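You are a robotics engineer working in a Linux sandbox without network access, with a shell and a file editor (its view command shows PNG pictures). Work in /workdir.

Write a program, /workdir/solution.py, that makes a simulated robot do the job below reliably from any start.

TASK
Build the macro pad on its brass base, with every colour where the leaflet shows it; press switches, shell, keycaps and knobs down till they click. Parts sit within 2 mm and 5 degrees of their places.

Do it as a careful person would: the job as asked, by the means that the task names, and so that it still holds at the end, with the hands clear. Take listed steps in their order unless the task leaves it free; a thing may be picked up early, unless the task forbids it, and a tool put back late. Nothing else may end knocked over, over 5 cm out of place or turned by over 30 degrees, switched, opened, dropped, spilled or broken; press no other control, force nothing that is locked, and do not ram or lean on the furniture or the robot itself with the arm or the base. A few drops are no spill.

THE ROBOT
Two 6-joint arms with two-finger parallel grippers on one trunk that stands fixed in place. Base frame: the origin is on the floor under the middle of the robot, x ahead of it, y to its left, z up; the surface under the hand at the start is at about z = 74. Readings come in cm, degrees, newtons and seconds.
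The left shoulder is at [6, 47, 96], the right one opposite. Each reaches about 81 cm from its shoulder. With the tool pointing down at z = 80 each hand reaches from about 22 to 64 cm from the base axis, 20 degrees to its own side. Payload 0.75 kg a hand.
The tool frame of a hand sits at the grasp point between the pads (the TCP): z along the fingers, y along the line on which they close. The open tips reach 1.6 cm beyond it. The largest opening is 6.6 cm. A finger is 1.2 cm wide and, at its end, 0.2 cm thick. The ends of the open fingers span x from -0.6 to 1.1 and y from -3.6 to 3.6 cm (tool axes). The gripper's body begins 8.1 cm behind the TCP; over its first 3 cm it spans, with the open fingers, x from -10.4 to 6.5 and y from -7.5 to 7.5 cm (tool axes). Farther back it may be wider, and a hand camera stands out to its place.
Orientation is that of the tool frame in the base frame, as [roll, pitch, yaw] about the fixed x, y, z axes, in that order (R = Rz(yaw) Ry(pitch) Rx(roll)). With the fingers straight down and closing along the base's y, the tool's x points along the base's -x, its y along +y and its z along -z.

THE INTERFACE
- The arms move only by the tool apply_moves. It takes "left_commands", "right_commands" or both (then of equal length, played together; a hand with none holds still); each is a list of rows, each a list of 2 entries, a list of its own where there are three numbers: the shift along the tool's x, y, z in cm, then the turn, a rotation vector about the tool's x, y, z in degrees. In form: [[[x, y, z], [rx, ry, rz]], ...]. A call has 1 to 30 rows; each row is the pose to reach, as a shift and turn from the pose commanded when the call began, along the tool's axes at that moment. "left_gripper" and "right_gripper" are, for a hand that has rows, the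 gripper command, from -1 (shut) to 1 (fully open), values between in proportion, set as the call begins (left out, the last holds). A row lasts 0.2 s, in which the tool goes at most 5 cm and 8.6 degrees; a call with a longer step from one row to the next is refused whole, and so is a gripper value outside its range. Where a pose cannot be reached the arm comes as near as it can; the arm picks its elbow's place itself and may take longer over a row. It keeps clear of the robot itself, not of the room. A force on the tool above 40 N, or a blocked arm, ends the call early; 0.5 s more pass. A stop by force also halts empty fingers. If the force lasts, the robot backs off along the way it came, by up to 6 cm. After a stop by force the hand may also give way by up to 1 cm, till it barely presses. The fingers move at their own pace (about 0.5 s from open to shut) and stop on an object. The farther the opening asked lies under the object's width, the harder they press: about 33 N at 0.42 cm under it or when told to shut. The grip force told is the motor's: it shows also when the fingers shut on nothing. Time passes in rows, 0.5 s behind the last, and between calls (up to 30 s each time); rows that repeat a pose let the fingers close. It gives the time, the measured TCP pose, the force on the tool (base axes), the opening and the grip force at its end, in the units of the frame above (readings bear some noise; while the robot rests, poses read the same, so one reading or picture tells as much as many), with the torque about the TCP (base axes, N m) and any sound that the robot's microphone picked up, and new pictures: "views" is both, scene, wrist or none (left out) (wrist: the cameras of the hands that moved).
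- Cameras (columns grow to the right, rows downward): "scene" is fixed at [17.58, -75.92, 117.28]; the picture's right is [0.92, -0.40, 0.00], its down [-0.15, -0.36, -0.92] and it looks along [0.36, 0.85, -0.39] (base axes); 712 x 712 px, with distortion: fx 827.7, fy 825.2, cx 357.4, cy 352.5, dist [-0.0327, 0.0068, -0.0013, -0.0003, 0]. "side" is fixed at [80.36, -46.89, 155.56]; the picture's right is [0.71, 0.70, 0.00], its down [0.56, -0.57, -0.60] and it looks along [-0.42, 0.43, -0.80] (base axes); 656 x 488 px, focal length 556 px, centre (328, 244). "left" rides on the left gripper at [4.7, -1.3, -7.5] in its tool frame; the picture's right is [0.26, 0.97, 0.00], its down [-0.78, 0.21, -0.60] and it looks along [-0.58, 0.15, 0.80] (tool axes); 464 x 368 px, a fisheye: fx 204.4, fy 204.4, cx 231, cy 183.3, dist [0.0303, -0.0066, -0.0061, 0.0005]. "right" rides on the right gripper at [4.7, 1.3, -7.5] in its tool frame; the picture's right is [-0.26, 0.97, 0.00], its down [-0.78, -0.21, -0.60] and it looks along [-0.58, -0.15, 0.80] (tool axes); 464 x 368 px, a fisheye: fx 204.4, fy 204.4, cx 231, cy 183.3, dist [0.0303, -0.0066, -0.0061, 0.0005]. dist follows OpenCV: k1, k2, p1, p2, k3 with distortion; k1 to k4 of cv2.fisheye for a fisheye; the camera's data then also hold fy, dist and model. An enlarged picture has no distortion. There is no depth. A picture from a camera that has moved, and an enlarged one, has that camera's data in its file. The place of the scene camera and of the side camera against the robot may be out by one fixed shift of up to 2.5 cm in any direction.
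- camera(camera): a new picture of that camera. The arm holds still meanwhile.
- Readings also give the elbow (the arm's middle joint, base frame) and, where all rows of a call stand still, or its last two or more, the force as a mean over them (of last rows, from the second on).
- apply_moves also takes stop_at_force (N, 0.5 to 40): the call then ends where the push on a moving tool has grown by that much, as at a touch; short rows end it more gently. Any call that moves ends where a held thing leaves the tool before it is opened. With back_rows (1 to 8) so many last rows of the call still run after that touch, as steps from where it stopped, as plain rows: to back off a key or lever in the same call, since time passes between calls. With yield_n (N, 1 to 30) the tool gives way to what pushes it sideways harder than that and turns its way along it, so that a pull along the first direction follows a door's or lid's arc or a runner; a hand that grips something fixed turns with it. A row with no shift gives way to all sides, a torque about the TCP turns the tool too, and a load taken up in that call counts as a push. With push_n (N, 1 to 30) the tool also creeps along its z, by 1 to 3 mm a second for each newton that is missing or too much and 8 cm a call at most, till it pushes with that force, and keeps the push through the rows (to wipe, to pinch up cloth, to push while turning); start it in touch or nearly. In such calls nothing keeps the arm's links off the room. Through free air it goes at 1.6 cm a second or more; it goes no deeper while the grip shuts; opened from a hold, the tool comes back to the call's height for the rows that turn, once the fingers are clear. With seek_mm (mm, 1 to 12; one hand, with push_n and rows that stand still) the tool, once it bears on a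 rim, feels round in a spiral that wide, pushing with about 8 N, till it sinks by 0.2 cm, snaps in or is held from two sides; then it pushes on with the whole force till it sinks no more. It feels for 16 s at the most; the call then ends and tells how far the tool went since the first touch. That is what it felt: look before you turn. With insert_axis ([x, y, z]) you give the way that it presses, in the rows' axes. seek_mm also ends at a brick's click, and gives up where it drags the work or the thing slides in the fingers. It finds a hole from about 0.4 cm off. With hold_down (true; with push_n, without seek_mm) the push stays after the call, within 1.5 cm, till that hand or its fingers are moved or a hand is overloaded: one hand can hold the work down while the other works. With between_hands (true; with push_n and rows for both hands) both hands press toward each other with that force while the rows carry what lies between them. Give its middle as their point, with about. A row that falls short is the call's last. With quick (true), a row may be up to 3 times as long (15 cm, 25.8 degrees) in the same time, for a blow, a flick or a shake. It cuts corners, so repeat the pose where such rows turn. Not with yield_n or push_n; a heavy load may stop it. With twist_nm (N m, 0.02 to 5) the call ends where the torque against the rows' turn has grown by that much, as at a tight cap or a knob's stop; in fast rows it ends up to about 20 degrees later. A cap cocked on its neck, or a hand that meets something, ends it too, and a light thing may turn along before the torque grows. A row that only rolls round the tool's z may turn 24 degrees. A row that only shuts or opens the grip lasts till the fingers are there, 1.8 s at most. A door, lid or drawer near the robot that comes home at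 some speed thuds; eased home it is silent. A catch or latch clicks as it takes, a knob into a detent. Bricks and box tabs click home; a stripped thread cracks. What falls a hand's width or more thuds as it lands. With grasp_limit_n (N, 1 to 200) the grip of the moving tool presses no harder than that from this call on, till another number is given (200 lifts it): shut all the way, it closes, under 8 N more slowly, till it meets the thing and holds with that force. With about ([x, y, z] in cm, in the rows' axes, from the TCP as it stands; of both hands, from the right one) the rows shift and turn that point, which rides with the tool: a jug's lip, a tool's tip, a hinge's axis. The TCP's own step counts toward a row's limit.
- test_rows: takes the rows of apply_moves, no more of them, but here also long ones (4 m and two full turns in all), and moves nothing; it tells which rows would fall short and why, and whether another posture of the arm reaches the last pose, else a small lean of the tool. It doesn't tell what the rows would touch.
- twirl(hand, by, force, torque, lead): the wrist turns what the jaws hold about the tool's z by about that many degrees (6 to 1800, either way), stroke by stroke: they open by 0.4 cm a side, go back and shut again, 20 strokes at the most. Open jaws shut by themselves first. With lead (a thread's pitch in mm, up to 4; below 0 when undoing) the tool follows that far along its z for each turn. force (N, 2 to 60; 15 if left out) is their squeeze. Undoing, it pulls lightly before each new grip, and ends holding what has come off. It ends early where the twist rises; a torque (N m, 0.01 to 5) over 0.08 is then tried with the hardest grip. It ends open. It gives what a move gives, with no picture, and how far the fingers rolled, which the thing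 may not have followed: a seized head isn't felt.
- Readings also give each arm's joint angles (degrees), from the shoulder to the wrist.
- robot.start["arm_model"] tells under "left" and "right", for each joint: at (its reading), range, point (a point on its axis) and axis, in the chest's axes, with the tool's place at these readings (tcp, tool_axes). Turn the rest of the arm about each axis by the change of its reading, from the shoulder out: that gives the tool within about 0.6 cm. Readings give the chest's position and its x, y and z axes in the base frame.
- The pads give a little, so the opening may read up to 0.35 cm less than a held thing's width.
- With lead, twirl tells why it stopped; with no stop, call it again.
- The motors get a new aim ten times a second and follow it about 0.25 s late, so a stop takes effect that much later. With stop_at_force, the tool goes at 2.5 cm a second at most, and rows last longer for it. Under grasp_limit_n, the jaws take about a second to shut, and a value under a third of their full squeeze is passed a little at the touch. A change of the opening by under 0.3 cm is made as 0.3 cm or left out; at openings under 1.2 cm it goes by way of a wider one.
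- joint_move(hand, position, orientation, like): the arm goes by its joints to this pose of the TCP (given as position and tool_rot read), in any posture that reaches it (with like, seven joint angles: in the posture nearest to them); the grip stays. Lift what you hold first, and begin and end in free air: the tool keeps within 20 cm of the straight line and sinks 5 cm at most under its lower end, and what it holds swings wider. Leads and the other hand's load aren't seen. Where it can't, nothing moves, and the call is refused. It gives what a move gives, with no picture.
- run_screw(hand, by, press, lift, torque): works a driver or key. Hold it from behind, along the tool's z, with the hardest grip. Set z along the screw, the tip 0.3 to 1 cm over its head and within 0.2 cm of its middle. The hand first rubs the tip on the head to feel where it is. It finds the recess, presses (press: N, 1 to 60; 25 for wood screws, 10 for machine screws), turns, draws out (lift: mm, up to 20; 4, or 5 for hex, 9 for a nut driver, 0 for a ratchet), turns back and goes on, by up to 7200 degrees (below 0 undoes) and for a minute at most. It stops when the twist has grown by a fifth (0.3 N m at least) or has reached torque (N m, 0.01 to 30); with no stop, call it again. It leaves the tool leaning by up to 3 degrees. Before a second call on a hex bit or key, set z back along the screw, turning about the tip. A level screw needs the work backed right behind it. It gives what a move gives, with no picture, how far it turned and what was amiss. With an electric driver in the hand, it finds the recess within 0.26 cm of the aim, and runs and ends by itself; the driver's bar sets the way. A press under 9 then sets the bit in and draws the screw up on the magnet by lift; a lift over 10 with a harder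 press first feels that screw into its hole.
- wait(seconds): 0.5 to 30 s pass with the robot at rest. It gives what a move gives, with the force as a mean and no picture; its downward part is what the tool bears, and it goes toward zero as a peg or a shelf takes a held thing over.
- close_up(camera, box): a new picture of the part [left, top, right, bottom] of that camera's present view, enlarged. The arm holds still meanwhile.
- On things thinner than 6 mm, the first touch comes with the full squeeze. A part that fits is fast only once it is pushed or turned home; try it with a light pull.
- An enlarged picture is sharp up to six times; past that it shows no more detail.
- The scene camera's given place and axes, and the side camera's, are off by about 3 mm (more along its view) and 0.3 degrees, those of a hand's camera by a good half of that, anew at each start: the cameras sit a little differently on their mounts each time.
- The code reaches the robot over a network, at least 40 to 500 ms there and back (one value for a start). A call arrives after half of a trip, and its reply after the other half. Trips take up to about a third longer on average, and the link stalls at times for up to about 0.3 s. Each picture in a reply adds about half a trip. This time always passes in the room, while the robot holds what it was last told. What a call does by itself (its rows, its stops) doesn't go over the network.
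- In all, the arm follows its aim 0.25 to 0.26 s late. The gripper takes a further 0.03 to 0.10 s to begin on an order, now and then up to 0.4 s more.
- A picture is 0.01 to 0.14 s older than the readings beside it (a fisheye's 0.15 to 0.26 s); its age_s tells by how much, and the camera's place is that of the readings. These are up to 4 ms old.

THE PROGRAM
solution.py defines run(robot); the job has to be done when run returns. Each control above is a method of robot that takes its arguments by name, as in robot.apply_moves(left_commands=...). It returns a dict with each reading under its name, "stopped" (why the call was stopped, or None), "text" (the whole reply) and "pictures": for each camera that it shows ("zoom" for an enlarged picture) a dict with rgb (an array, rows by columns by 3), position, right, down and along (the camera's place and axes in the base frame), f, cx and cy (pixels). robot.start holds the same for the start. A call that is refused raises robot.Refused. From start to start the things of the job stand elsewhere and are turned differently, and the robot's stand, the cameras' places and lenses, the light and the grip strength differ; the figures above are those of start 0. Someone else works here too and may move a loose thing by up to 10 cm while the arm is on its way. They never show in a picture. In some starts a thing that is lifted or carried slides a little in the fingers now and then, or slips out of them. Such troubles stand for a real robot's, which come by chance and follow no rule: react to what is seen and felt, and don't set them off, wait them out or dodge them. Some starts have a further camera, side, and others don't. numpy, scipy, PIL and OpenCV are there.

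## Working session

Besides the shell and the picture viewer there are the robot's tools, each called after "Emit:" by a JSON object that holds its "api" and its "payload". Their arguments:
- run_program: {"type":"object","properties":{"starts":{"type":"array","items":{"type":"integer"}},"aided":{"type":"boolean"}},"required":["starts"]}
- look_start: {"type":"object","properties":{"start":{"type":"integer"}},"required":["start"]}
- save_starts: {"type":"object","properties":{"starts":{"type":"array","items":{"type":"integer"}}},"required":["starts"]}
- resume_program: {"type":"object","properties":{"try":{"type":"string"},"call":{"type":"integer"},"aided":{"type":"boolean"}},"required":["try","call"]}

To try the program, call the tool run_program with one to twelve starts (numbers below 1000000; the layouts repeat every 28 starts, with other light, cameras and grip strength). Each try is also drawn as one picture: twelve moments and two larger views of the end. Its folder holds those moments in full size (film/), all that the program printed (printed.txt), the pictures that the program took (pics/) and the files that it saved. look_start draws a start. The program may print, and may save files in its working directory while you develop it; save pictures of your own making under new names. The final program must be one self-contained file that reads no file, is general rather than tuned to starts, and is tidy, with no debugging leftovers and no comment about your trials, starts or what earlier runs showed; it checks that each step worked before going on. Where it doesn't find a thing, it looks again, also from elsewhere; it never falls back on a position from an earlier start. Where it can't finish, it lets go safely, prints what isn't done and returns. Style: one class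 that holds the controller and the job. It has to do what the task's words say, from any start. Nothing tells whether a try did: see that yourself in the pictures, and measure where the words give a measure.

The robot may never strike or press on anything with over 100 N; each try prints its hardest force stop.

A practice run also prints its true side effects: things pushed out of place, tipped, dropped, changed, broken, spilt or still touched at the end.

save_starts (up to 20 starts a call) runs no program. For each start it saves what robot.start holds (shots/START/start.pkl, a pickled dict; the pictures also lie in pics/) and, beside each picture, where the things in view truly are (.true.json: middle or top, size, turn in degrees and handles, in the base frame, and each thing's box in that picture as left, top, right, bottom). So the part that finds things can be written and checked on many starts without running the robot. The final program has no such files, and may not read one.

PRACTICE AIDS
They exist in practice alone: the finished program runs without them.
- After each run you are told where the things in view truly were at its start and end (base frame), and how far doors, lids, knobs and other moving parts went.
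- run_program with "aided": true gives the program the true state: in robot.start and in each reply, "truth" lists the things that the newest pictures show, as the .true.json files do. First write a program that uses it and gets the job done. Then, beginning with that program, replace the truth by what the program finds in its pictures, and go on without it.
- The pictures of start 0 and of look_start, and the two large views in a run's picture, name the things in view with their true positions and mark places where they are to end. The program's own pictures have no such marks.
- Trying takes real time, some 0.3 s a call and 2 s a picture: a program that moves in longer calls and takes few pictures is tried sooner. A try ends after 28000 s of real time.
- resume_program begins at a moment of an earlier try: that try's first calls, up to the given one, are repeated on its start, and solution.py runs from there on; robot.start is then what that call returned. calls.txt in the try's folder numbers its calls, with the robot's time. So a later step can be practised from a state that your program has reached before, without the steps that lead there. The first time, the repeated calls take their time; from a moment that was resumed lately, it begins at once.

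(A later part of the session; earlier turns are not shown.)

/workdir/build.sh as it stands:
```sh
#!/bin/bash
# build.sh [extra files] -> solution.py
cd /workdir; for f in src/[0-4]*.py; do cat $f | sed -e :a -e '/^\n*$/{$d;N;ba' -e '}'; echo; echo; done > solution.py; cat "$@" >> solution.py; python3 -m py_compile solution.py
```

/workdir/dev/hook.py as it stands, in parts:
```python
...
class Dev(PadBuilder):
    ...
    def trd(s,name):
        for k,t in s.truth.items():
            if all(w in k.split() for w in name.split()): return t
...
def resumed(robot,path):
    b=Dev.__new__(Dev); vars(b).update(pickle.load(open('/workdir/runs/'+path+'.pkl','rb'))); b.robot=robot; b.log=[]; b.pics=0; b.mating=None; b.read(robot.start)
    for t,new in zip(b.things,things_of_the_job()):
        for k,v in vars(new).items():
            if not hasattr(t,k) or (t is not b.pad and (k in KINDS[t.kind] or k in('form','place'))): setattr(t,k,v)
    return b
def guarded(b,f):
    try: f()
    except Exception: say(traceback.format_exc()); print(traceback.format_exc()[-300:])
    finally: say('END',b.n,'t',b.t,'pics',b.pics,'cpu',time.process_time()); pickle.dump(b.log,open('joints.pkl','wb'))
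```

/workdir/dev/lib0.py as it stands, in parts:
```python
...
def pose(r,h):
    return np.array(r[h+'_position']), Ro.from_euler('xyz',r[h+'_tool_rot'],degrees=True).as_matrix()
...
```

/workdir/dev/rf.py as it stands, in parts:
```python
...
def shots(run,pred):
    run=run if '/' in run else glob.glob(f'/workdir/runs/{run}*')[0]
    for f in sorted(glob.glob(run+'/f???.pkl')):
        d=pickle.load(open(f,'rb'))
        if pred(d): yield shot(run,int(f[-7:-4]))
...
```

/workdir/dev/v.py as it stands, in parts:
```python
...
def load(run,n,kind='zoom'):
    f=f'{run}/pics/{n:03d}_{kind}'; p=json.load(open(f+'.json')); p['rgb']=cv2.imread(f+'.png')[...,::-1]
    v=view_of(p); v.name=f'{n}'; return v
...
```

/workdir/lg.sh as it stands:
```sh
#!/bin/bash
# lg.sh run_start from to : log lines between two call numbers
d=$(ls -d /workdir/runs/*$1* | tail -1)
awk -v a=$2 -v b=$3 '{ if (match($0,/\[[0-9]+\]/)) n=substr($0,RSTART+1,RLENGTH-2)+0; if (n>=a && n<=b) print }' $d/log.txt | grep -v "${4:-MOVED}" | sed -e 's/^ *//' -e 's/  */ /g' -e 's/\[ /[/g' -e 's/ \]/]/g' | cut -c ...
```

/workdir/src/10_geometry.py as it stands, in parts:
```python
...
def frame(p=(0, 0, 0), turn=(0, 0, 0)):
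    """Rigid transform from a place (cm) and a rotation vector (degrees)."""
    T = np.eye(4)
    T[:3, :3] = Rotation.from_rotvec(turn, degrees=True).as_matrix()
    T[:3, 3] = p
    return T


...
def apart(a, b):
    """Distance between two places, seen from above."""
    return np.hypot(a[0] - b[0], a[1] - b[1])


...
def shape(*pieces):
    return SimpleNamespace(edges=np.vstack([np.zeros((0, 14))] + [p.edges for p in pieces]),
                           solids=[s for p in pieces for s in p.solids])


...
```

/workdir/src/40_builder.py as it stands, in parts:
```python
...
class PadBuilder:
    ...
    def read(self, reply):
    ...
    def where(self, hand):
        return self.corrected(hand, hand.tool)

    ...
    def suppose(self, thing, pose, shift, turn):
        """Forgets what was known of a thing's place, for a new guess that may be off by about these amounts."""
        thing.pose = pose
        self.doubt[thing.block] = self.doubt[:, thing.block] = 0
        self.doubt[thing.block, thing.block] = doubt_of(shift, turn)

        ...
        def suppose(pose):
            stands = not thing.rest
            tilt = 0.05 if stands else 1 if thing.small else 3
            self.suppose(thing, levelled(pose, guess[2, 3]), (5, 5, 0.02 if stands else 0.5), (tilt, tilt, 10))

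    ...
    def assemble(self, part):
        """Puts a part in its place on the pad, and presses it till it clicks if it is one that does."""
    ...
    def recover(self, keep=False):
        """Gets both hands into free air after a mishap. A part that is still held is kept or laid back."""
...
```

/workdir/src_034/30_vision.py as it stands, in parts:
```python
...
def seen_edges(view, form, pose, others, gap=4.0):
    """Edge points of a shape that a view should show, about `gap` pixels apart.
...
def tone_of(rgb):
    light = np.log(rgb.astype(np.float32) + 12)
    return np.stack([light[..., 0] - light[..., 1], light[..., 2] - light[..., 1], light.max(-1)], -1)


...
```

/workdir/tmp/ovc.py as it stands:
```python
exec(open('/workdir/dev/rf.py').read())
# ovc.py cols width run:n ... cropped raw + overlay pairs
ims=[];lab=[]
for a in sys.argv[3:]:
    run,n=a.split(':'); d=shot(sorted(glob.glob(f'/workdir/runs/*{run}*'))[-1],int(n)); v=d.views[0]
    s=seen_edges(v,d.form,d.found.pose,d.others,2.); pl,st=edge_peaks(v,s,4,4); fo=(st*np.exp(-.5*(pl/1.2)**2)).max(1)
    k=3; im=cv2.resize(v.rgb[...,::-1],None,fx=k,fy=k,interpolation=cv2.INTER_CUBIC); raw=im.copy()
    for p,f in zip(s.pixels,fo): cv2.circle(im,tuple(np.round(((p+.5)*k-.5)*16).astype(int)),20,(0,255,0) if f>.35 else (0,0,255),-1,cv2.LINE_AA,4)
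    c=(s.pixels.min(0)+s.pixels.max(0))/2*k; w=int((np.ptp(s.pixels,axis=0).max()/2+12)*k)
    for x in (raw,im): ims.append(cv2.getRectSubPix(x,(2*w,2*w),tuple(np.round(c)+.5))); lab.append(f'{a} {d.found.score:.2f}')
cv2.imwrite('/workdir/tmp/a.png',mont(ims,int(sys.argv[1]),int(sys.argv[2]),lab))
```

```bash
cd /workdir && ./lg.sh 035_start200 540 572 "lower" | grep -v "^err" | cut -c1-140; echo; ./lg.sh 035_start221 596 640 "lower" | grep -v "^err" | cut -c1-140; ./lg.sh 035_start209 476 500 "lower" | grep -v "^err" | cut -c1-140
```

```text
[542] v146 measure brass base [28.85 -2.56 74.01 0.06 0.05 -84.28] d [0.05 -0.02 -0.01 0.08 -0.01 0.22] 0.64 e580 0.1s 
[542] v147 measure brass base [28.85 -2.56 74.01 0.08 0.2 -84.27] d [-0.01 0. -0. 0.02 0.15 0.01] 0.65 e587 1.3s 
[545] v148 measure brass base [28.8 -2.58 74.01 -0.05 0.09 -84.56] d [-0.02 -0.02 -0.01 -0.04 0.02 -0.11] 0.65 e622 0.2s 
[545] v149 measure brass base [28.8 -2.58 74.01 -0.06 0.13 -84.56] d [-0. -0. 0. -0.01 0.04 -0.] 0.65 e624 1.5s 
[545] > seize right red keycap hold [0. 0. 0.42 0. 0. 0.] cost -0.19
[548] v150 measure red keycap [49.84 -23.12 74.38 -0.33 -0.1 -89.07] d [-0.15 -0.07 0.05 -0.02 0.08 0.08] 0.03 e-43 0.1s NO
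[548] v151 measure red keycap [49.84 -23.18 74.31 -0.44 -0.91 -88.93] d [0. -0.06 -0.07 -0.11 -0.81 0.14] 0.03 e-43 0.3s NO
[548] TROUBLE in seize: the red keycap isn't where it was
[548] > recover
== assemble red keycap: call 552 t 905
[552] > assemble red keycap
[552] > lies_ready right red keycap
[552] > look_out right [50. -23.05 74.]
[555] v152 confirm red keycap [44.23 -19.6 73.96 -0.52 -0.25 -95.75] d [0.09 0.06 -0.44 -0.51 -0.28 -5.75] 0.88 e45 0.0s 
[555] > ready_pad right
[555] > seize right red keycap hold [0. 0. 0.57 0. 0. 0.] cost -0.09
[558] v153 measure red keycap [44.22 -19.83 74.37 -0.64 -0.34 -96.55] d [0.03 -0.31 0.34 -0.34 -0.21 -0.8] 0.85 e116 0.1s 
[558] v154 measure red keycap [44.22 -19.83 74.37 -0.69 -0.34 -96.59] d [-0. -0. 0. -0.05 -0. -0.04] 0.85 e116 0.3s 
[562] v155 measure red keycap [44.18 -19.77 74.21 -0.39 -0.25 -96.31] d [-0.02 -0.02 0. -0.03 0.04 -0.07] 0.81 e130 0.0s 
grip 1.64 [0.5 1.5 2.7]
[571] v156 measure_grip red keycap [44.18 -19.95 77.01 -1.98 1.11 -95.83] d [0.03 -0.04 0.01 -1.06 0.83 0.35] 0.79 e122 0.1s 
[571] > insert right red keycap

[597] > assemble white switch
[597] > lies_ready right white switch
[597] > seize right white switch hold [0. 0. 0.58 0. 0. 0.] cost 0.08
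[601] v181 measure white switch [27.89 -5.87 74.34 0.24 2.53 -91.83] d [0.44 0.32 -0.31 -0.25 0.88 0.81] 0.36 e49 0.3s 
[601] v182 measure white switch [28.02 -5.68 73.97 9.31 -6.46 -91.56] d [0.13 0.19 -0.37 9.04 -9. -0.47] 0.41 e65 0.4s 
[607] v183 measure white switch [27.81 -5.63 74.09 9.04 -5.4 -91.63] d [-0.21 0.06 0.12 -0.26 1.06 0.11] 0.23 e-9 0.2s NO
[607] TROUBLE in seize: the white switch isn't where it was
[607] > recover
== assemble white switch: call 611 t 927
[611] > assemble white switch
[611] > lies_ready right white switch
[611] > look_out right [28.02 -5.68 74.]
[614] v184 confirm white switch [28.14 -3.66 75.81 1.18 -0.25 -92.46] d [0.06 0.1 0.15 1.19 -0.23 -2.47] 0.31 e12 0.1s 
[615] v185 confirm white switch [25.61 -10.83 75.8 0.49 0.16 -91.51] d [-0.42 -0.02 0.14 0.5 0.13 7.46] 0.23 e-5 0.1s NO
[616] v186 confirm white switch [26.36 -4.49 77.23 0.04 1.86 -92.3] d [-0.31 -0.73 1.57 0. 1.86 -2.3] 0.20 e-12 0.2s NO
[617] v187 confirm white switch [26.65 1.18 76.41 0.1 2.53 -92.34] d [-0.15 -0.43 0.75 0.05 2.54 -2.34] 0.19 e-12 0.1s NO
[617] > look_out right [30. -10. 74.]
[620] v188 confirm white switch [28.36 -2.76 73.69 2.67 0.21 -92.04] d [0.23 1.23 -1.97 2.67 0.25 -2.03] 0.33 e15 0.1s 
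[620] > look_out right [30. 6. 74.]
[623] v189 confirm white switch [28.02 -3.67 76.01 0.21 -1.5 -92.67] d [-0. 0.06 0.35 0.24 -1.49 -2.68] 0.37 e25 0.1s 
[624] v190 confirm white switch [41. 19.49 74.87 0.05 -0.51 -90.19] d [0.21 0.1 -0.33 0.05 -0.51 -0.19] 0.14 e-18 0.1s NO
[625] v191 confirm white switch [30.02 5.15 75.97 0.23 1.82 -92.67] d [-0.04 -0.07 0.31 0.18 1.83 -2.67] 0.13 e-26 0.2s NO
[626] v192 confirm white switch [40.08 15.4 75.21 0.03 -1.39 -89.71] d [-0.71 0.17 0.01 0.02 -1.39 0.29] 0.16 e-16 0.1s NO
[626] > look_out right [43. -10. 74.]
[629] v193 confirm white switch [28.05 -6.7 76.24 0.78 0.44 -92.53] d [-0. -0.05 0.58 0.77 0.46 -2.53] 0.40 e32 0.1s 
[630] v194 confirm white switch [28.26 -4.15 76.47 1.97 0.48 -93.49] d [0.08 -0.06 0.81 1.99 0.38 5.49] 0.36 e19 0.1s 
[630] > look_out right [43. 6. 74.]
[633] v195 confirm white switch [39.94 15.81 75.05 0.25 -0.44 -92.34] d [-0.33 0.19 -0.15 0.26 -0.43 -2.34] 0.21 e-7 0.1s NO
[634] v196 confirm white switch [44.21 15.59 75.01 -0.6 -0.24 -90.42] d [0.3 0.23 -0.19 -0.6 -0.24 -0.42] 0.12 e-22 0.1s NO
[635] v197 confirm white switch [29.77 5.38 75.57 -0.11 0.26 -92.64] d [0.07 0.22 -0.09 -0.1 0.27 6.33] 0.12 e-26 0.1s NO
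[636] v198 confirm white switch [43.6 15.69 76.66 0.11 -1.53 -89.6] d [-0.44 -1.49 1.46 0.11 -1.53 0.4] 0.15 e-17 0.1s NO
[636] > look_out right [30. -25. 74.]
[639] v199 confirm white switch [28.34 -7.3 72.76 0.45 0.79 -91.21] d [0.75 2.31 -2.9 0.35 0.84 -14.71] 0.39 e21 0.1s 
[640] v200 confirm white switch [26.21 -11.05 75.48 1.42 1.01 -91.97] d [-0.22 -0.28 -0.18 1.4 1.03 -1.96] 0.29 e6 0.1s NO
grip 1.24 [0.6 1.9 2.7]
STOPPED 479 stopped in row 3 (right hand): the held thing left the tool; the commanded pose is now the measured one
[479] TROUBLE in pick: stopped in row 3 (right hand): the held thing left the tool; the commanded pose is now the measured one
[479] > recover
[479] > let_go right
== assemble purple switch: call 484 t 765
[484] > assemble purple switch
[484] > lies_ready right purple switch
[484] > look_out right [27.76 0.38 74.]
[487] v115 confirm purple switch [28.69 0.31 75.79 -0.71 -0.19 -93.17] d [-0.04 -0.06 0.13 -0.71 -0.21 -3.17] 0.62 e78 0.1s 
[491] v116 measure brass base [28.21 -2.32 74.35 -0.37 -1.28 -92.82] d [0.18 -0.12 0.35 -0.35 -1.3 -0.55] 0.57 e860 0.7s 
[492] v117 measure purple switch [28.14 0.37 75.78 -0.08 0.04 -92.43] d [-0.23 -0.1 0.15 0.35 -0.24 0.6] 0.50 e129 0.1s 
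[492] v118 measure purple switch [28.14 0.38 75.78 0.66 -0.04 -92.36] d [0. 0.01 -0. 0.74 -0.08 0.07] 0.52 e139 0.5s 
SITS True [-0.11 0.01 -0.16 0.] 0
[492] > tap right purple switch
SOUND 498 heard: snap
[498] bear 8 dz -0.10 [-1.2 0. 14.8] 0.0
== assemble pink switch: call 500 t 788
[500] > assemble pink switch
[500] > lies_ready right pink switch
[500] > ready_pad right
[500] > seize right pink switch hold [0. 0. 0.38 0. 0. 0.] cost -0.25
```

```bash
cd /workdir && grep -n "confirm white" runs/035_start221/log.txt | head -8 | sed -e 's/  */ /g' | cut -c1-140; ./lg.sh 035_start221 640 665 "lower" | grep -v "^err" | cut -c1-140; cat > tmp/cf.py <<'E'
# cf.py RUN.. : confirm fits of small parts, true vs false
exec(open('/workdir/dev/rf.py').read())
R={}
for r in sys.argv[1:]:
  for run in sorted(glob.glob(f'/workdir/runs/{r}*')):
    for f in sorted(glob.glob(run+'/f???.pkl')):
        d=pickle.load(open(f,'rb'))
        if d['ctx']!='confirm' or not d['true']: continue
        t=d['true']; F=d['found']; good=apart(t['centre'],F.pose[:3,3])<2
        R.setdefault((d['name'].split()[-1] if 'white' not in d['name'] else 'white',good),[]).append((F.score,F.evidence,F.pose[2,3]-d['pose'][2,3],F.ok))
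for k in sorted(R):
    v=np.array(R[k]); 
    if k[0] in('switch','white','keycap','knob'): print(k,len(v),'ok',int(v[:,3].sum()),'score',np.percentile(v[:,0],[0,5,50,95,100]),'ev',np.percentile(v[:,1],[0,5,50,95,100]).round(),'dz',np.percentile(abs(v[:,2]),[50,95,100]))
E
python3 -W ignore tmp/cf.py 034 035
```

```text
30:[26] v16 confirm white switch [ 45.4 -30.5 75.46 0.1 0.68 -87.61] d [-0.18 0.15 0.26 -0.47 -0.66 2.39] 0.12 e-22 0.1s NO
33:[28] v18 confirm white switch [ 50.71 -32.05 74.15 -0.32 1.13 -94.21] d [ 0.24 -0.09 -1.05 -0.96 -0.24 -4.21] 0.34 e16 0.2s 
45:[38] v25 confirm white switch [ 45.88 -30.65 74.92 -0.1 0.67 -46.27] d [ 0.11 -0.06 -0.28 -0.08 0.67 3.22] 0.13 e-27 0.3s NO
46:[39] v26 confirm white switch [ 50.63 -31.95 74.74 0.28 0.48 -94.28] d [ 0.05 -0.06 -0.46 0.26 0.49 -4.28] 0.36 e22 0.2s 
52:[45] v30 confirm white switch [ 49.24 -31.59 76.99 -0.98 -1.27 -93.94] d [-1.15 0.13 1.79 -1.03 -1.61 -3.93] 0.30 e11 0.2s 
54:[48] v31 confirm white switch [ 50.51 -31.56 73.9 1.91 -0.52 -94.06] d [ 0.19 0.51 -1.3 1.93 -0.45 -4.06] 0.35 e17 0.2s 
56:[51] v32 confirm white switch [ 46.99 -8.29 73.98 0.76 -0.06 -89.42] d [-0.2 -0.23 -0.22 0.76 -0.07 0.58] 0.23 e-3 0.2s NO
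57:[52] v33 confirm white switch [ 50.75 -8.28 73.98 0.9 0.48 -89.2 ] d [ 0.2 -0.23 -0.22 0.91 0.47 0.8 ] 0.18 e-13 0.2s NO
[640] v200 confirm white switch [26.21 -11.05 75.48 1.42 1.01 -91.97] d [-0.22 -0.28 -0.18 1.4 1.03 -1.96] 0.29 e6 0.1s NO
[641] v201 confirm white switch [26.9 -8.73 75.98 0.55 0.15 -106.54] d [0.21 -0.27 0.32 0.56 0.12 5.94] 0.07 e-27 0.1s NO
[641] > look_out right [43. -25. 74.]
[644] v202 confirm white switch [54.31 -29.48 75.95 -0.01 0.15 -94.93] d [-0.65 0.07 0.75 -0.02 0.14 -4.93] 0.42 e30 0.0s 
[644] > look_out right [55. -10. 74.]
[647] v203 confirm white switch [73.82 -1.56 74.27 -0.35 0.21 -91.8] d [-0.12 0.17 0.07 -0.34 0.24 7.17] 0.16 e-13 0.1s NO
[648] v204 confirm white switch [59.11 -28.63 73.71 0.04 -2.3 -95.8] d [-0.45 -0. -0.49 0.16 -2.3 -5.81] 0.20 e-8 0.1s NO
[649] v205 confirm white switch [60.48 -20.11 74.04 0. -3.01 -95.29] d [-0.02 -0.23 -0.16 0.14 -3.01 -5.29] 0.15 e-18 0.1s NO
[650] v206 confirm white switch [60.37 -20.83 74.13 -0.16 -3.23 -95.77] d [0. 0.27 -0.07 0. -3.24 -5.77] 0.15 e-18 0.1s NO
[650] > look_out right [55. 6. 74.]
[653] v207 confirm white switch [43.6 16.21 72.9 -0.59 -0.32 -92.06] d [0.37 1.08 -1.3 -0.59 -0.33 -2.05] 0.24 e-2 0.1s NO
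[654] v208 confirm white switch [39.27 15.71 73.51 -0.76 -0.58 -90.98] d [-0.3 0.59 -0.69 -0.75 -0.58 -0.98] 0.27 e2 0.0s NO
[655] v209 confirm white switch [39.32 16.09 75.05 -0.1 -0.72 -93.51] d [-0.21 0.21 -0.15 -0.08 -0.73 -3.51] 0.23 e-2 0.1s NO
[656] v210 confirm white switch [43.58 16.26 74.75 0.11 0.92 -92.64] d [0.28 0.51 -0.45 0.09 0.92 -2.64] 0.20 e-7 0.1s NO
[656] > look_out right [55. -25. 74.]
[659] v211 confirm white switch [54.54 -29.59 75.64 -0.4 -0.49 -95.38] d [-0.2 -0.04 0.44 -0.37 -0.51 -5.37] 0.58 e67 0.1s 
[659] > ready_pad right
[659] > seize right white switch hold [0. 0. 0.38 0. 0. 0.] cost -0.25
[662] v212 measure white switch [54.43 -29.42 75.26 -0.23 -0.39 -95.04] d [0.02 0.06 -0.24 -0.11 -0.24 0.33] 0.60 e151 0.1s 
[662] v213 measure white switch [54.44 -29.42 75.26 -0.29 -0.51 -95.03] d [0. 0. -0.01 -0.06 -0.13 0.01] 0.59 e148 0.4s 
('keycap', np.False_) 6 ok 1 score [0.25 0.3  0.46 0.53 0.56] ev [-0.  4. 17. 23. 24.] dz [0.29 0.75 0.82]
('keycap', np.True_) 224 ok 222 score [0.49 0.58 0.8  0.89 0.9 ] ev [13. 27. 45. 51. 52.] dz [0.14 0.72 1.8 ]
('knob', np.False_) 6 ok 0 score [0.18 0.19 0.23 0.29 0.3 ] ev [-6. -6. -2.  4.  5.] dz [0.45 1.49 1.63]
('knob', np.True_) 92 ok 86 score [0.54 0.56 0.64 0.76 0.8 ] ev [31. 34. 45. 56. 62.] dz [0.2  0.61 1.1 ]
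('switch', np.True_) 157 ok 157 score [0.5  0.55 0.61 0.67 0.7 ] ev [46. 57. 69. 85. 95.] dz [0.18 0.5  0.69]
('white', np.False_) 58 ok 17 score [0.04 0.07 0.2  0.37 0.43] ev [-33. -27.  -9.  23.  35.] dz [0.39 1.82 2.9 ]
('white', np.True_) 43 ok 43 score [0.42 0.51 0.59 0.67 0.68] ev [30. 54. 72. 85. 90.] dz [0.44 0.83 0.87]
```

```bash
cd /workdir && cat dev/rf.py; sed -n 18,48p runs/035_start221/log.txt | grep -v "^ *err" | sed -e 's/  */ /g' | cut -c1-130; ls runs/035_start221/pics | head -30
```

```text
exec(open('/workdir/dev/v.py').read())
import re
_P={}
def picfiles(run):
    if run not in _P:
        fs=[f for f in sorted(glob.glob(run+'/pics/*.png'),key=lambda f:int(os.path.basename(f).split('_')[0])) if not os.path.basename(f).startswith('000')]
        m=re.findall(r'END .* pics (\d+)',open(run+'/log.txt').read())
        _P[run]=fs[-int(m[0]):] if m else fs
    return _P[run]
def TH(): return {t.name:t for t in things_of_the_job()}
THINGS=TH()
def shot(run,n):
    run=run if '/' in run else glob.glob(f'/workdir/runs/{run}*')[0]
    d=SimpleNamespace(**pickle.load(open(f'{run}/f{n:03d}.pkl','rb')))
    d.views=[SimpleNamespace(**v,rgb=np.ascontiguousarray(cv2.imread(picfiles(run)[v['index']-1])[...,::-1]),slopes=None) for v in d.views]
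    d.thing=THINGS[d.name]; d.form=d.form or d.thing.form
    forms=[finger_shape(max(d.opening-.1,0))]
    if d.held and d.ctx!='measure_grip': forms.append(THINGS[d.held].form)
    d.others=list(zip(forms,d.others)); d.n=n
    return d
def shots(run,pred):
    run=run if '/' in run else glob.glob(f'/workdir/runs/{run}*')[0]
    for f in sorted(glob.glob(run+'/f???.pkl')):
        d=pickle.load(open(f,'rb'))
        if pred(d): yield shot(run,int(f[-7:-4]))
def p6(T): return np.r_[T[:3,3],turn_of(T@frame(turn=(0,0,-yaw_of(T))))[:2],yaw_of(T)]
[20] v10 confirm silver knob [ 46.66 -23.98 74.54 -0.34 -0.68 -90. ] d [-0.07 -0.11 0.14 -0.34 -0.68 0. ] 0.58 e40 0.1s 
[21] v11 confirm grey keycap [ 56.82 -28. 73.58 -1.19 1.92 -94.78] d [ 0.13 0.06 -0.82 -1.57 1.29 -4.79] 0.56 e24 0.1s 
[22] v12 confirm pink switch [ 56.82 -23.73 75.86 0.17 -2.41 -94.46] d [-0.37 -0.12 0.66 -0.59 -1.84 -4.48] 0.62 e76 0.1s 
[23] v13 confirm yellow keycap [ 50.48 -36.33 74.39 -0.31 -0.64 -94.37] d [-0.09 0.04 -0.01 -1.16 -1.34 -4.36] 0.74 e39 0.0s 
[24] v14 confirm purple switch [ 55.23 -36.12 75.7 0.95 -0.92 -93.96] d [-0.27 0.07 0.5 -0.02 -1.82 -3.97] 0.61 e71 0.1s 
[25] v15 confirm orange switch [ 56.49 -19.55 75.36 0.75 -0.27 -94.36] d [-0.13 0.01 0.16 -0.09 -1.47 -4.37] 0.62 e73 0.1s 
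[26] v16 confirm white switch [ 45.4 -30.5 75.46 0.1 0.68 -87.61] d [-0.18 0.15 0.26 -0.47 -0.66 2.39] 0.12 e-22 0.1s NO
[27] v17 confirm teal switch [ 55.54 -32.13 75.3 0.35 -0.22 -94.15] d [-0.07 0.06 0.1 -0.3 -1.51 -4.15] 0.54 e55 0.1s 
[28] v18 confirm white switch [ 50.71 -32.05 74.15 -0.32 1.13 -94.21] d [ 0.24 -0.09 -1.05 -0.96 -0.24 -4.21] 0.34 e16 0.2s 
[29] v19 confirm blue keycap [ 51.51 -18.88 74.53 0.2 -0.09 -94.62] d [-0.13 -0.29 0.13 -0.4 -1.44 -4.62] 0.78 e41 0.1s 
[30] v20 confirm red keycap [ 51.21 -23.23 74.34 -0.39 0.16 -94.5 ] d [-0.02 -0.06 -0.06 -0.95 -1.22 -4.5 ] 0.85 e48 0.1s 
[31] v21 confirm green keycap [ 50.9 -27.59 74.23 -0.55 0.84 -94.58] d [-0.08 -0.04 -0.17 -1.21 -0.52 -4.58] 0.74 e46 0.0s 
[32] v22 confirm gold knob [ 45.64 -30.7 74.84 -2.76 -0.61 -90. ] d [-0.08 -0.07 0.44 -2.76 -0.61 0.01] 0.59 e35 0.1s NO
[33] v23 confirm gold knob [ 46.96 -8.74 74.42 2.69 -1.65 -90. ] d [-0.08 -0.6 0.02 2.69 -1.65 -0.04] 0.22 e-3 0.1s NO
[35] v24 confirm black key tray [ 50.9 -27.58 73.8 -0.55 0.47 -94.53] d [-0.19 0.13 -0.2 -1.18 -0.77 0.6 ] 0.90 e272 0.1s 
[35] > look_out right [ 55. -25. 74.]
[38] v25 confirm white switch [ 45.88 -30.65 74.92 -0.1 0.67 -46.27] d [ 0.11 -0.06 -0.28 -0.08 0.67 3.22] 0.13 e-27 0.3s NO
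[39] v26 confirm white switch [ 50.63 -31.95 74.74 0.28 0.48 -94.28] d [ 0.05 -0.06 -0.46 0.26 0.49 -4.28] 0.36 e22 0.2s 
[40] v27 confirm gold knob [ 45.66 -30.63 74.8 -0.54 0.63 -90. ] d [-0.11 -0.04 0.4 -0.54 0.63 -0. ] 0.71 e56 0.1s NO
[41] v28 confirm gold knob [ 47.14 -8.11 73.49 1.34 -0.72 -90. ] d [ 0.07 -0.02 -0.71 1.34 -0.72 -0.01] 0.24 e-1 0.1s NO
000_left.json
000_left.png
000_right.json
000_right.png
000_scene.json
000_scene.png
000_side.json
000_side.png
003_zoom.json
003_zoom.png
007_zoom.json
007_zoom.png
010_left.json
010_left.png
011_zoom.json
011_zoom.png
013_left.json
013_left.png
014_zoom.json
014_zoom.png
016_zoom.json
016_zoom.png
017_zoom.json
017_zoom.png
018_zoom.json
018_zoom.png
019_zoom.json
019_zoom.png
023_right.json
023_right.png
```

```bash
cd /workdir && cat > tmp/hue.py <<'E'
exec(open('/workdir/dev/rf.py').read())
def hue(d,cut,low=None):
    px=[]
    for view in d.views:
        mask=np.zeros(view.rgb.shape[:2],np.uint8); rim=seen_edges(view,d.form,d.found.pose,d.others).pixels
        if len(rim)>2:
            cv2.fillConvexPoly(mask,cv2.convexHull(rim.astype(np.int32)),1); px.append(view.rgb[cv2.erode(mask,np.ones((7,7)))>0])
    px=np.vstack(px); w=np.where(px.max(1)<cut,1,0.05)
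    return np.r_[(w@tone_of(px)/w.sum()-d.white)[:2],(px.max(1)<cut).mean(),np.percentile(tone_of(px)[:,1],12)-d.white[1]]
R={}
for r in sys.argv[1:]:
  for run in sorted(glob.glob(f'/workdir/runs/{r}*')):
    for d in shots(run,lambda d:'knob' in d['name'] and d['true'] and d['found'].score>.45 and apart(d['true']['centre'],d['found'].pose[:3,3])<2):
        R.setdefault((d.name,d.ctx),[]).append(np.r_[hue(d,235),int(run[-3:]),d.n])
for k in sorted(R):
    v=np.array(R[k]); print(k,len(v),'b/g',np.percentile(v[:,1],[0,5,50,95,100]),'p12',np.percentile(v[:,3],[0,5,50,95,100]),'worst',v[np.argmax(v[:,1]*(1 if 'gold' in k[0] else -1))])
E
python3 -W ignore tmp/hue.py 034 035; python3 -W ignore tmp/ovc.py 5 300 035_start221:22 035_start221:27 035_start221:10 035_start221:305 035_start221:11
```

```text
('gold knob', 'confirm') 49 b/g [-0.72 -0.63 -0.41 -0.08  0.04] p12 [-0.71 -0.59 -0.24  0.01  0.04] worst [  0.01   0.04   1.     0.02 220.    22.  ]
('gold knob', 'measure') 80 b/g [-0.83 -0.8  -0.73 -0.68 -0.64] p12 [-1.02 -0.97 -0.87 -0.8  -0.78] worst [  0.23  -0.64   0.38  -0.78 207.   221.  ]
('gold knob', 'measure_grip') 48 b/g [-0.82 -0.81 -0.73 -0.71 -0.7 ] p12 [-1.09 -1.03 -0.88 -0.83 -0.81] worst [  0.26  -0.7    1.    -0.81 207.   227.  ]
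('silver knob', 'confirm') 43 b/g [-0.01 -0.01  0.01  0.04  0.05] p12 [-0.03 -0.02  0.01  0.02  0.02] worst [  0.04  -0.01   1.    -0.02 186.    29.  ]
('silver knob', 'measure') 80 b/g [-0.06 -0.03 -0.02 -0.    0.  ] p12 [-0.15 -0.12 -0.06 -0.03 -0.02] worst [  0.05  -0.06   1.    -0.15 199.   248.  ]
('silver knob', 'measure_grip') 48 b/g [-0.06 -0.05 -0.03 -0.02 -0.01] p12 [-0.17 -0.16 -0.08 -0.05 -0.04] worst [  0.06  -0.06   1.    -0.17 222.   226.  ]
```

View /workdir/tmp/a.png

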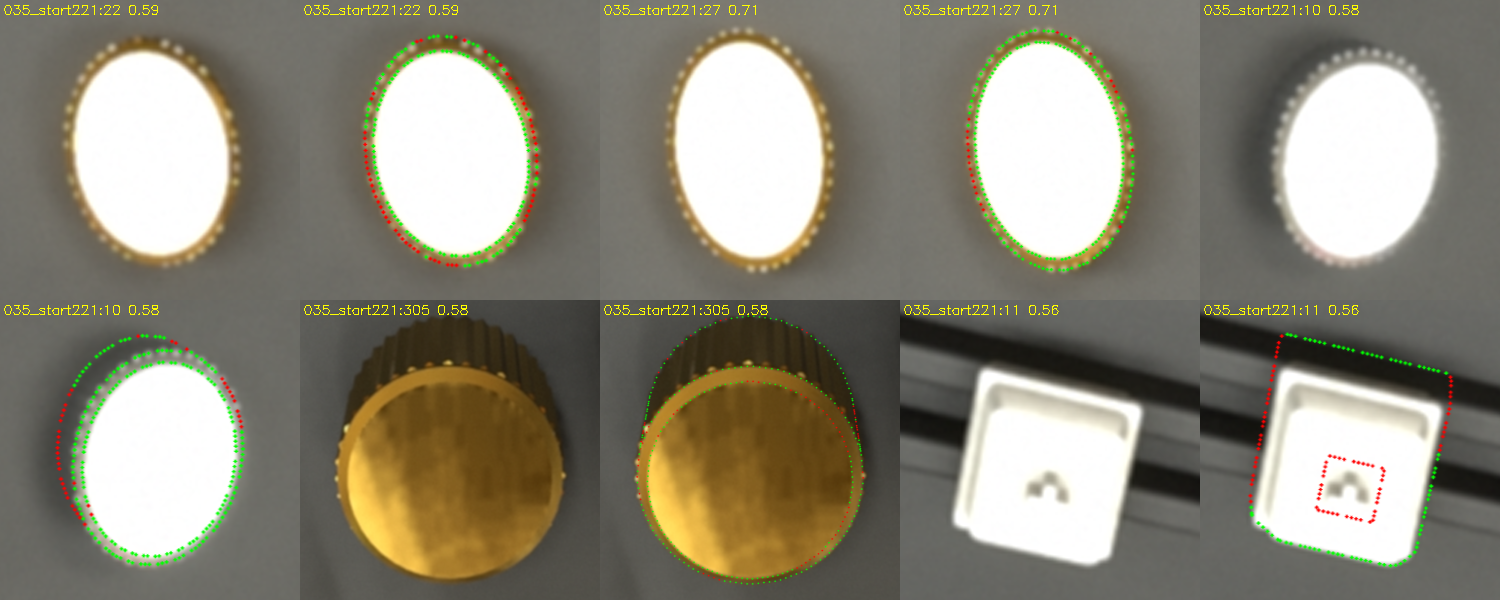

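```bash
cd /workdir && cp -r src src_035 && grep "^==" runs/035_start222/log.txt | head -5; cat > tmp/e1.py <<'E'
def run(robot):
    b=resumed(robot,'035_start222/state_NNN')
    def go():
        for k,turn in enumerate((90,180,0)):
            part=b.parts[0]; b.suppose(part,part.pose@frame(turn=(0,0,turn)),.3,1)
            try: b.assemble(part); print(part.name,turn,'clicked',b.trd(part.name))
            except Trouble as e:
                print(part.name,turn,e,b.trd(part.name)); b.recover(); b.parts.remove(part)
    guarded(b,go)
E
```

```text
== assemble green board: call 34 t 30
== assemble silver plate: call 118 t 170
== assemble teal switch: call 217 t 317
== assemble orange switch: call 274 t 412
== assemble purple switch: call 362 t 555
```

```bash
cd /workdir && sed -i 's/state_NNN/state_217/' tmp/e1.py && ./build.sh dev/hook.py tmp/e1.py
```

```text
(no output)
```

Emit:
{"api": "resume_program", "payload": {"try": "035_start222", "call": 217, "aided": true}}

```text
start 222: the program ran to its end; ended at 586 s after 170 calls; force stops 0; side effects: none; picture: runs/036_start222/film.png
truly, at the start (base frame, cm): green pad board middle [57.2, 26.2, 76.4], turned 87.0 degrees; silver pad plate middle [63.1, 21.5, 75.4], turned -90.0 degrees; cream pad shell middle [46.9, 21.5, 76.0], turned -90.0 degrees; teal pad switch middle [56.0, -37.4, 75.8], turned -92.0 degrees; orange pad switch middle [56.3, -24.8, 75.8], turned -92.0 degrees; purple pad switch middle [55.9, -41.6, 75.8], turned -92.0 degrees; pink pad switch middle [56.2, -29.0, 75.8], turned -92.0 degrees; white pad switch middle [56.1, -33.2, 75.8], turned -92.0 degrees; red pad keycap middle [51.2, -28.7, 75.0], turned -92.0 degrees; yellow pad keycap middle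 [50.9, -41.9, 75.0], turned -92.0 degrees; green pad keycap middle [51.1, -33.1, 75.0], turned -92.0 degrees; blue pad keycap middle [51.4, -24.3, 75.0], turned -92.0 degrees; grey pad keycap middle [51.0, -37.5, 75.0], turned -92.0 degrees; gold pad knob middle [46.0, -36.4, 75.1], turned -92.0 degrees; silver pad knob middle [46.2, -29.4, 75.1], turned -92.0 degrees; brass pad base middle [49.0, -5.0, 75.1], turned -90.0 degrees
truly, at the end (base frame, cm): green pad board middle [28.1, -2.2, 76.7], turned -92.0 degrees; silver pad plate middle [28.1, -2.3, 76.0], turned -92.0 degrees; cream pad shell middle [39.5, 21.4, 76.0], turned -88.0 degrees; teal pad switch middle [28.3, 4.1, 76.3], turned 177.0 degrees; orange pad switch middle [28.3, 2.2, 76.3], turned 88.0 degrees; purple pad switch middle [28.2, 0.3, 76.3], turned -92.0 degrees; pink pad switch middle [56.0, -29.1, 75.8], turned -92.0 degrees; white pad switch middle [55.8, -33.2, 75.8], turned -92.0 degrees; red pad keycap middle [51.0, -28.7, 75.0], turned -92.0 degrees; yellow pad keycap middle [50.6, -41.9, 75.0], turned -91.0 degrees; green pad keycap middle [50.8, -33.1, 75.0], turned -92.0 degrees; blue pad keycap middle [51.1, -24.3, 75.0], turned -92.0 degrees; grey pad keycap middle [50.7, -37.5, 75.0], turned -92.0 degrees; gold pad knob middle [45.7, -36.5, 75.1], turned -92.0 degrees; silver pad knob middle [45.9, -29.5, 75.1], turned -92.0 degrees; brass pad base middle [28.1, -2.2, 75.1], turned -93.0 degrees
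teal switch 90 clicked {'name': 'teal pad switch', 'centre': [28.3, 4.1, 76.3], 'size': [1.6, 1.6, 1.8], 'yaw': 177.0, 'tilt': 0, 'foot_top_z': [75.4, 77.2]}
orange switch 180 clicked {'name': 'orange pad switch', 'centre': [28.3, 2.2, 76.3], 'size': [1.6, 1.6, 1.8], 'yaw': 87.0, 'tilt': 0, 'foot_top_z': [75.4, 77.2]}
purple switch 0 clicked {'name': 'purple pad switch', 'centre': [28.2, 0.3, 76.3], 'size': [1.6, 1.6, 1.8], 'yaw': -92.0, 'tilt': 0, 'foot_top_z': [75.4, 77.2]}
```

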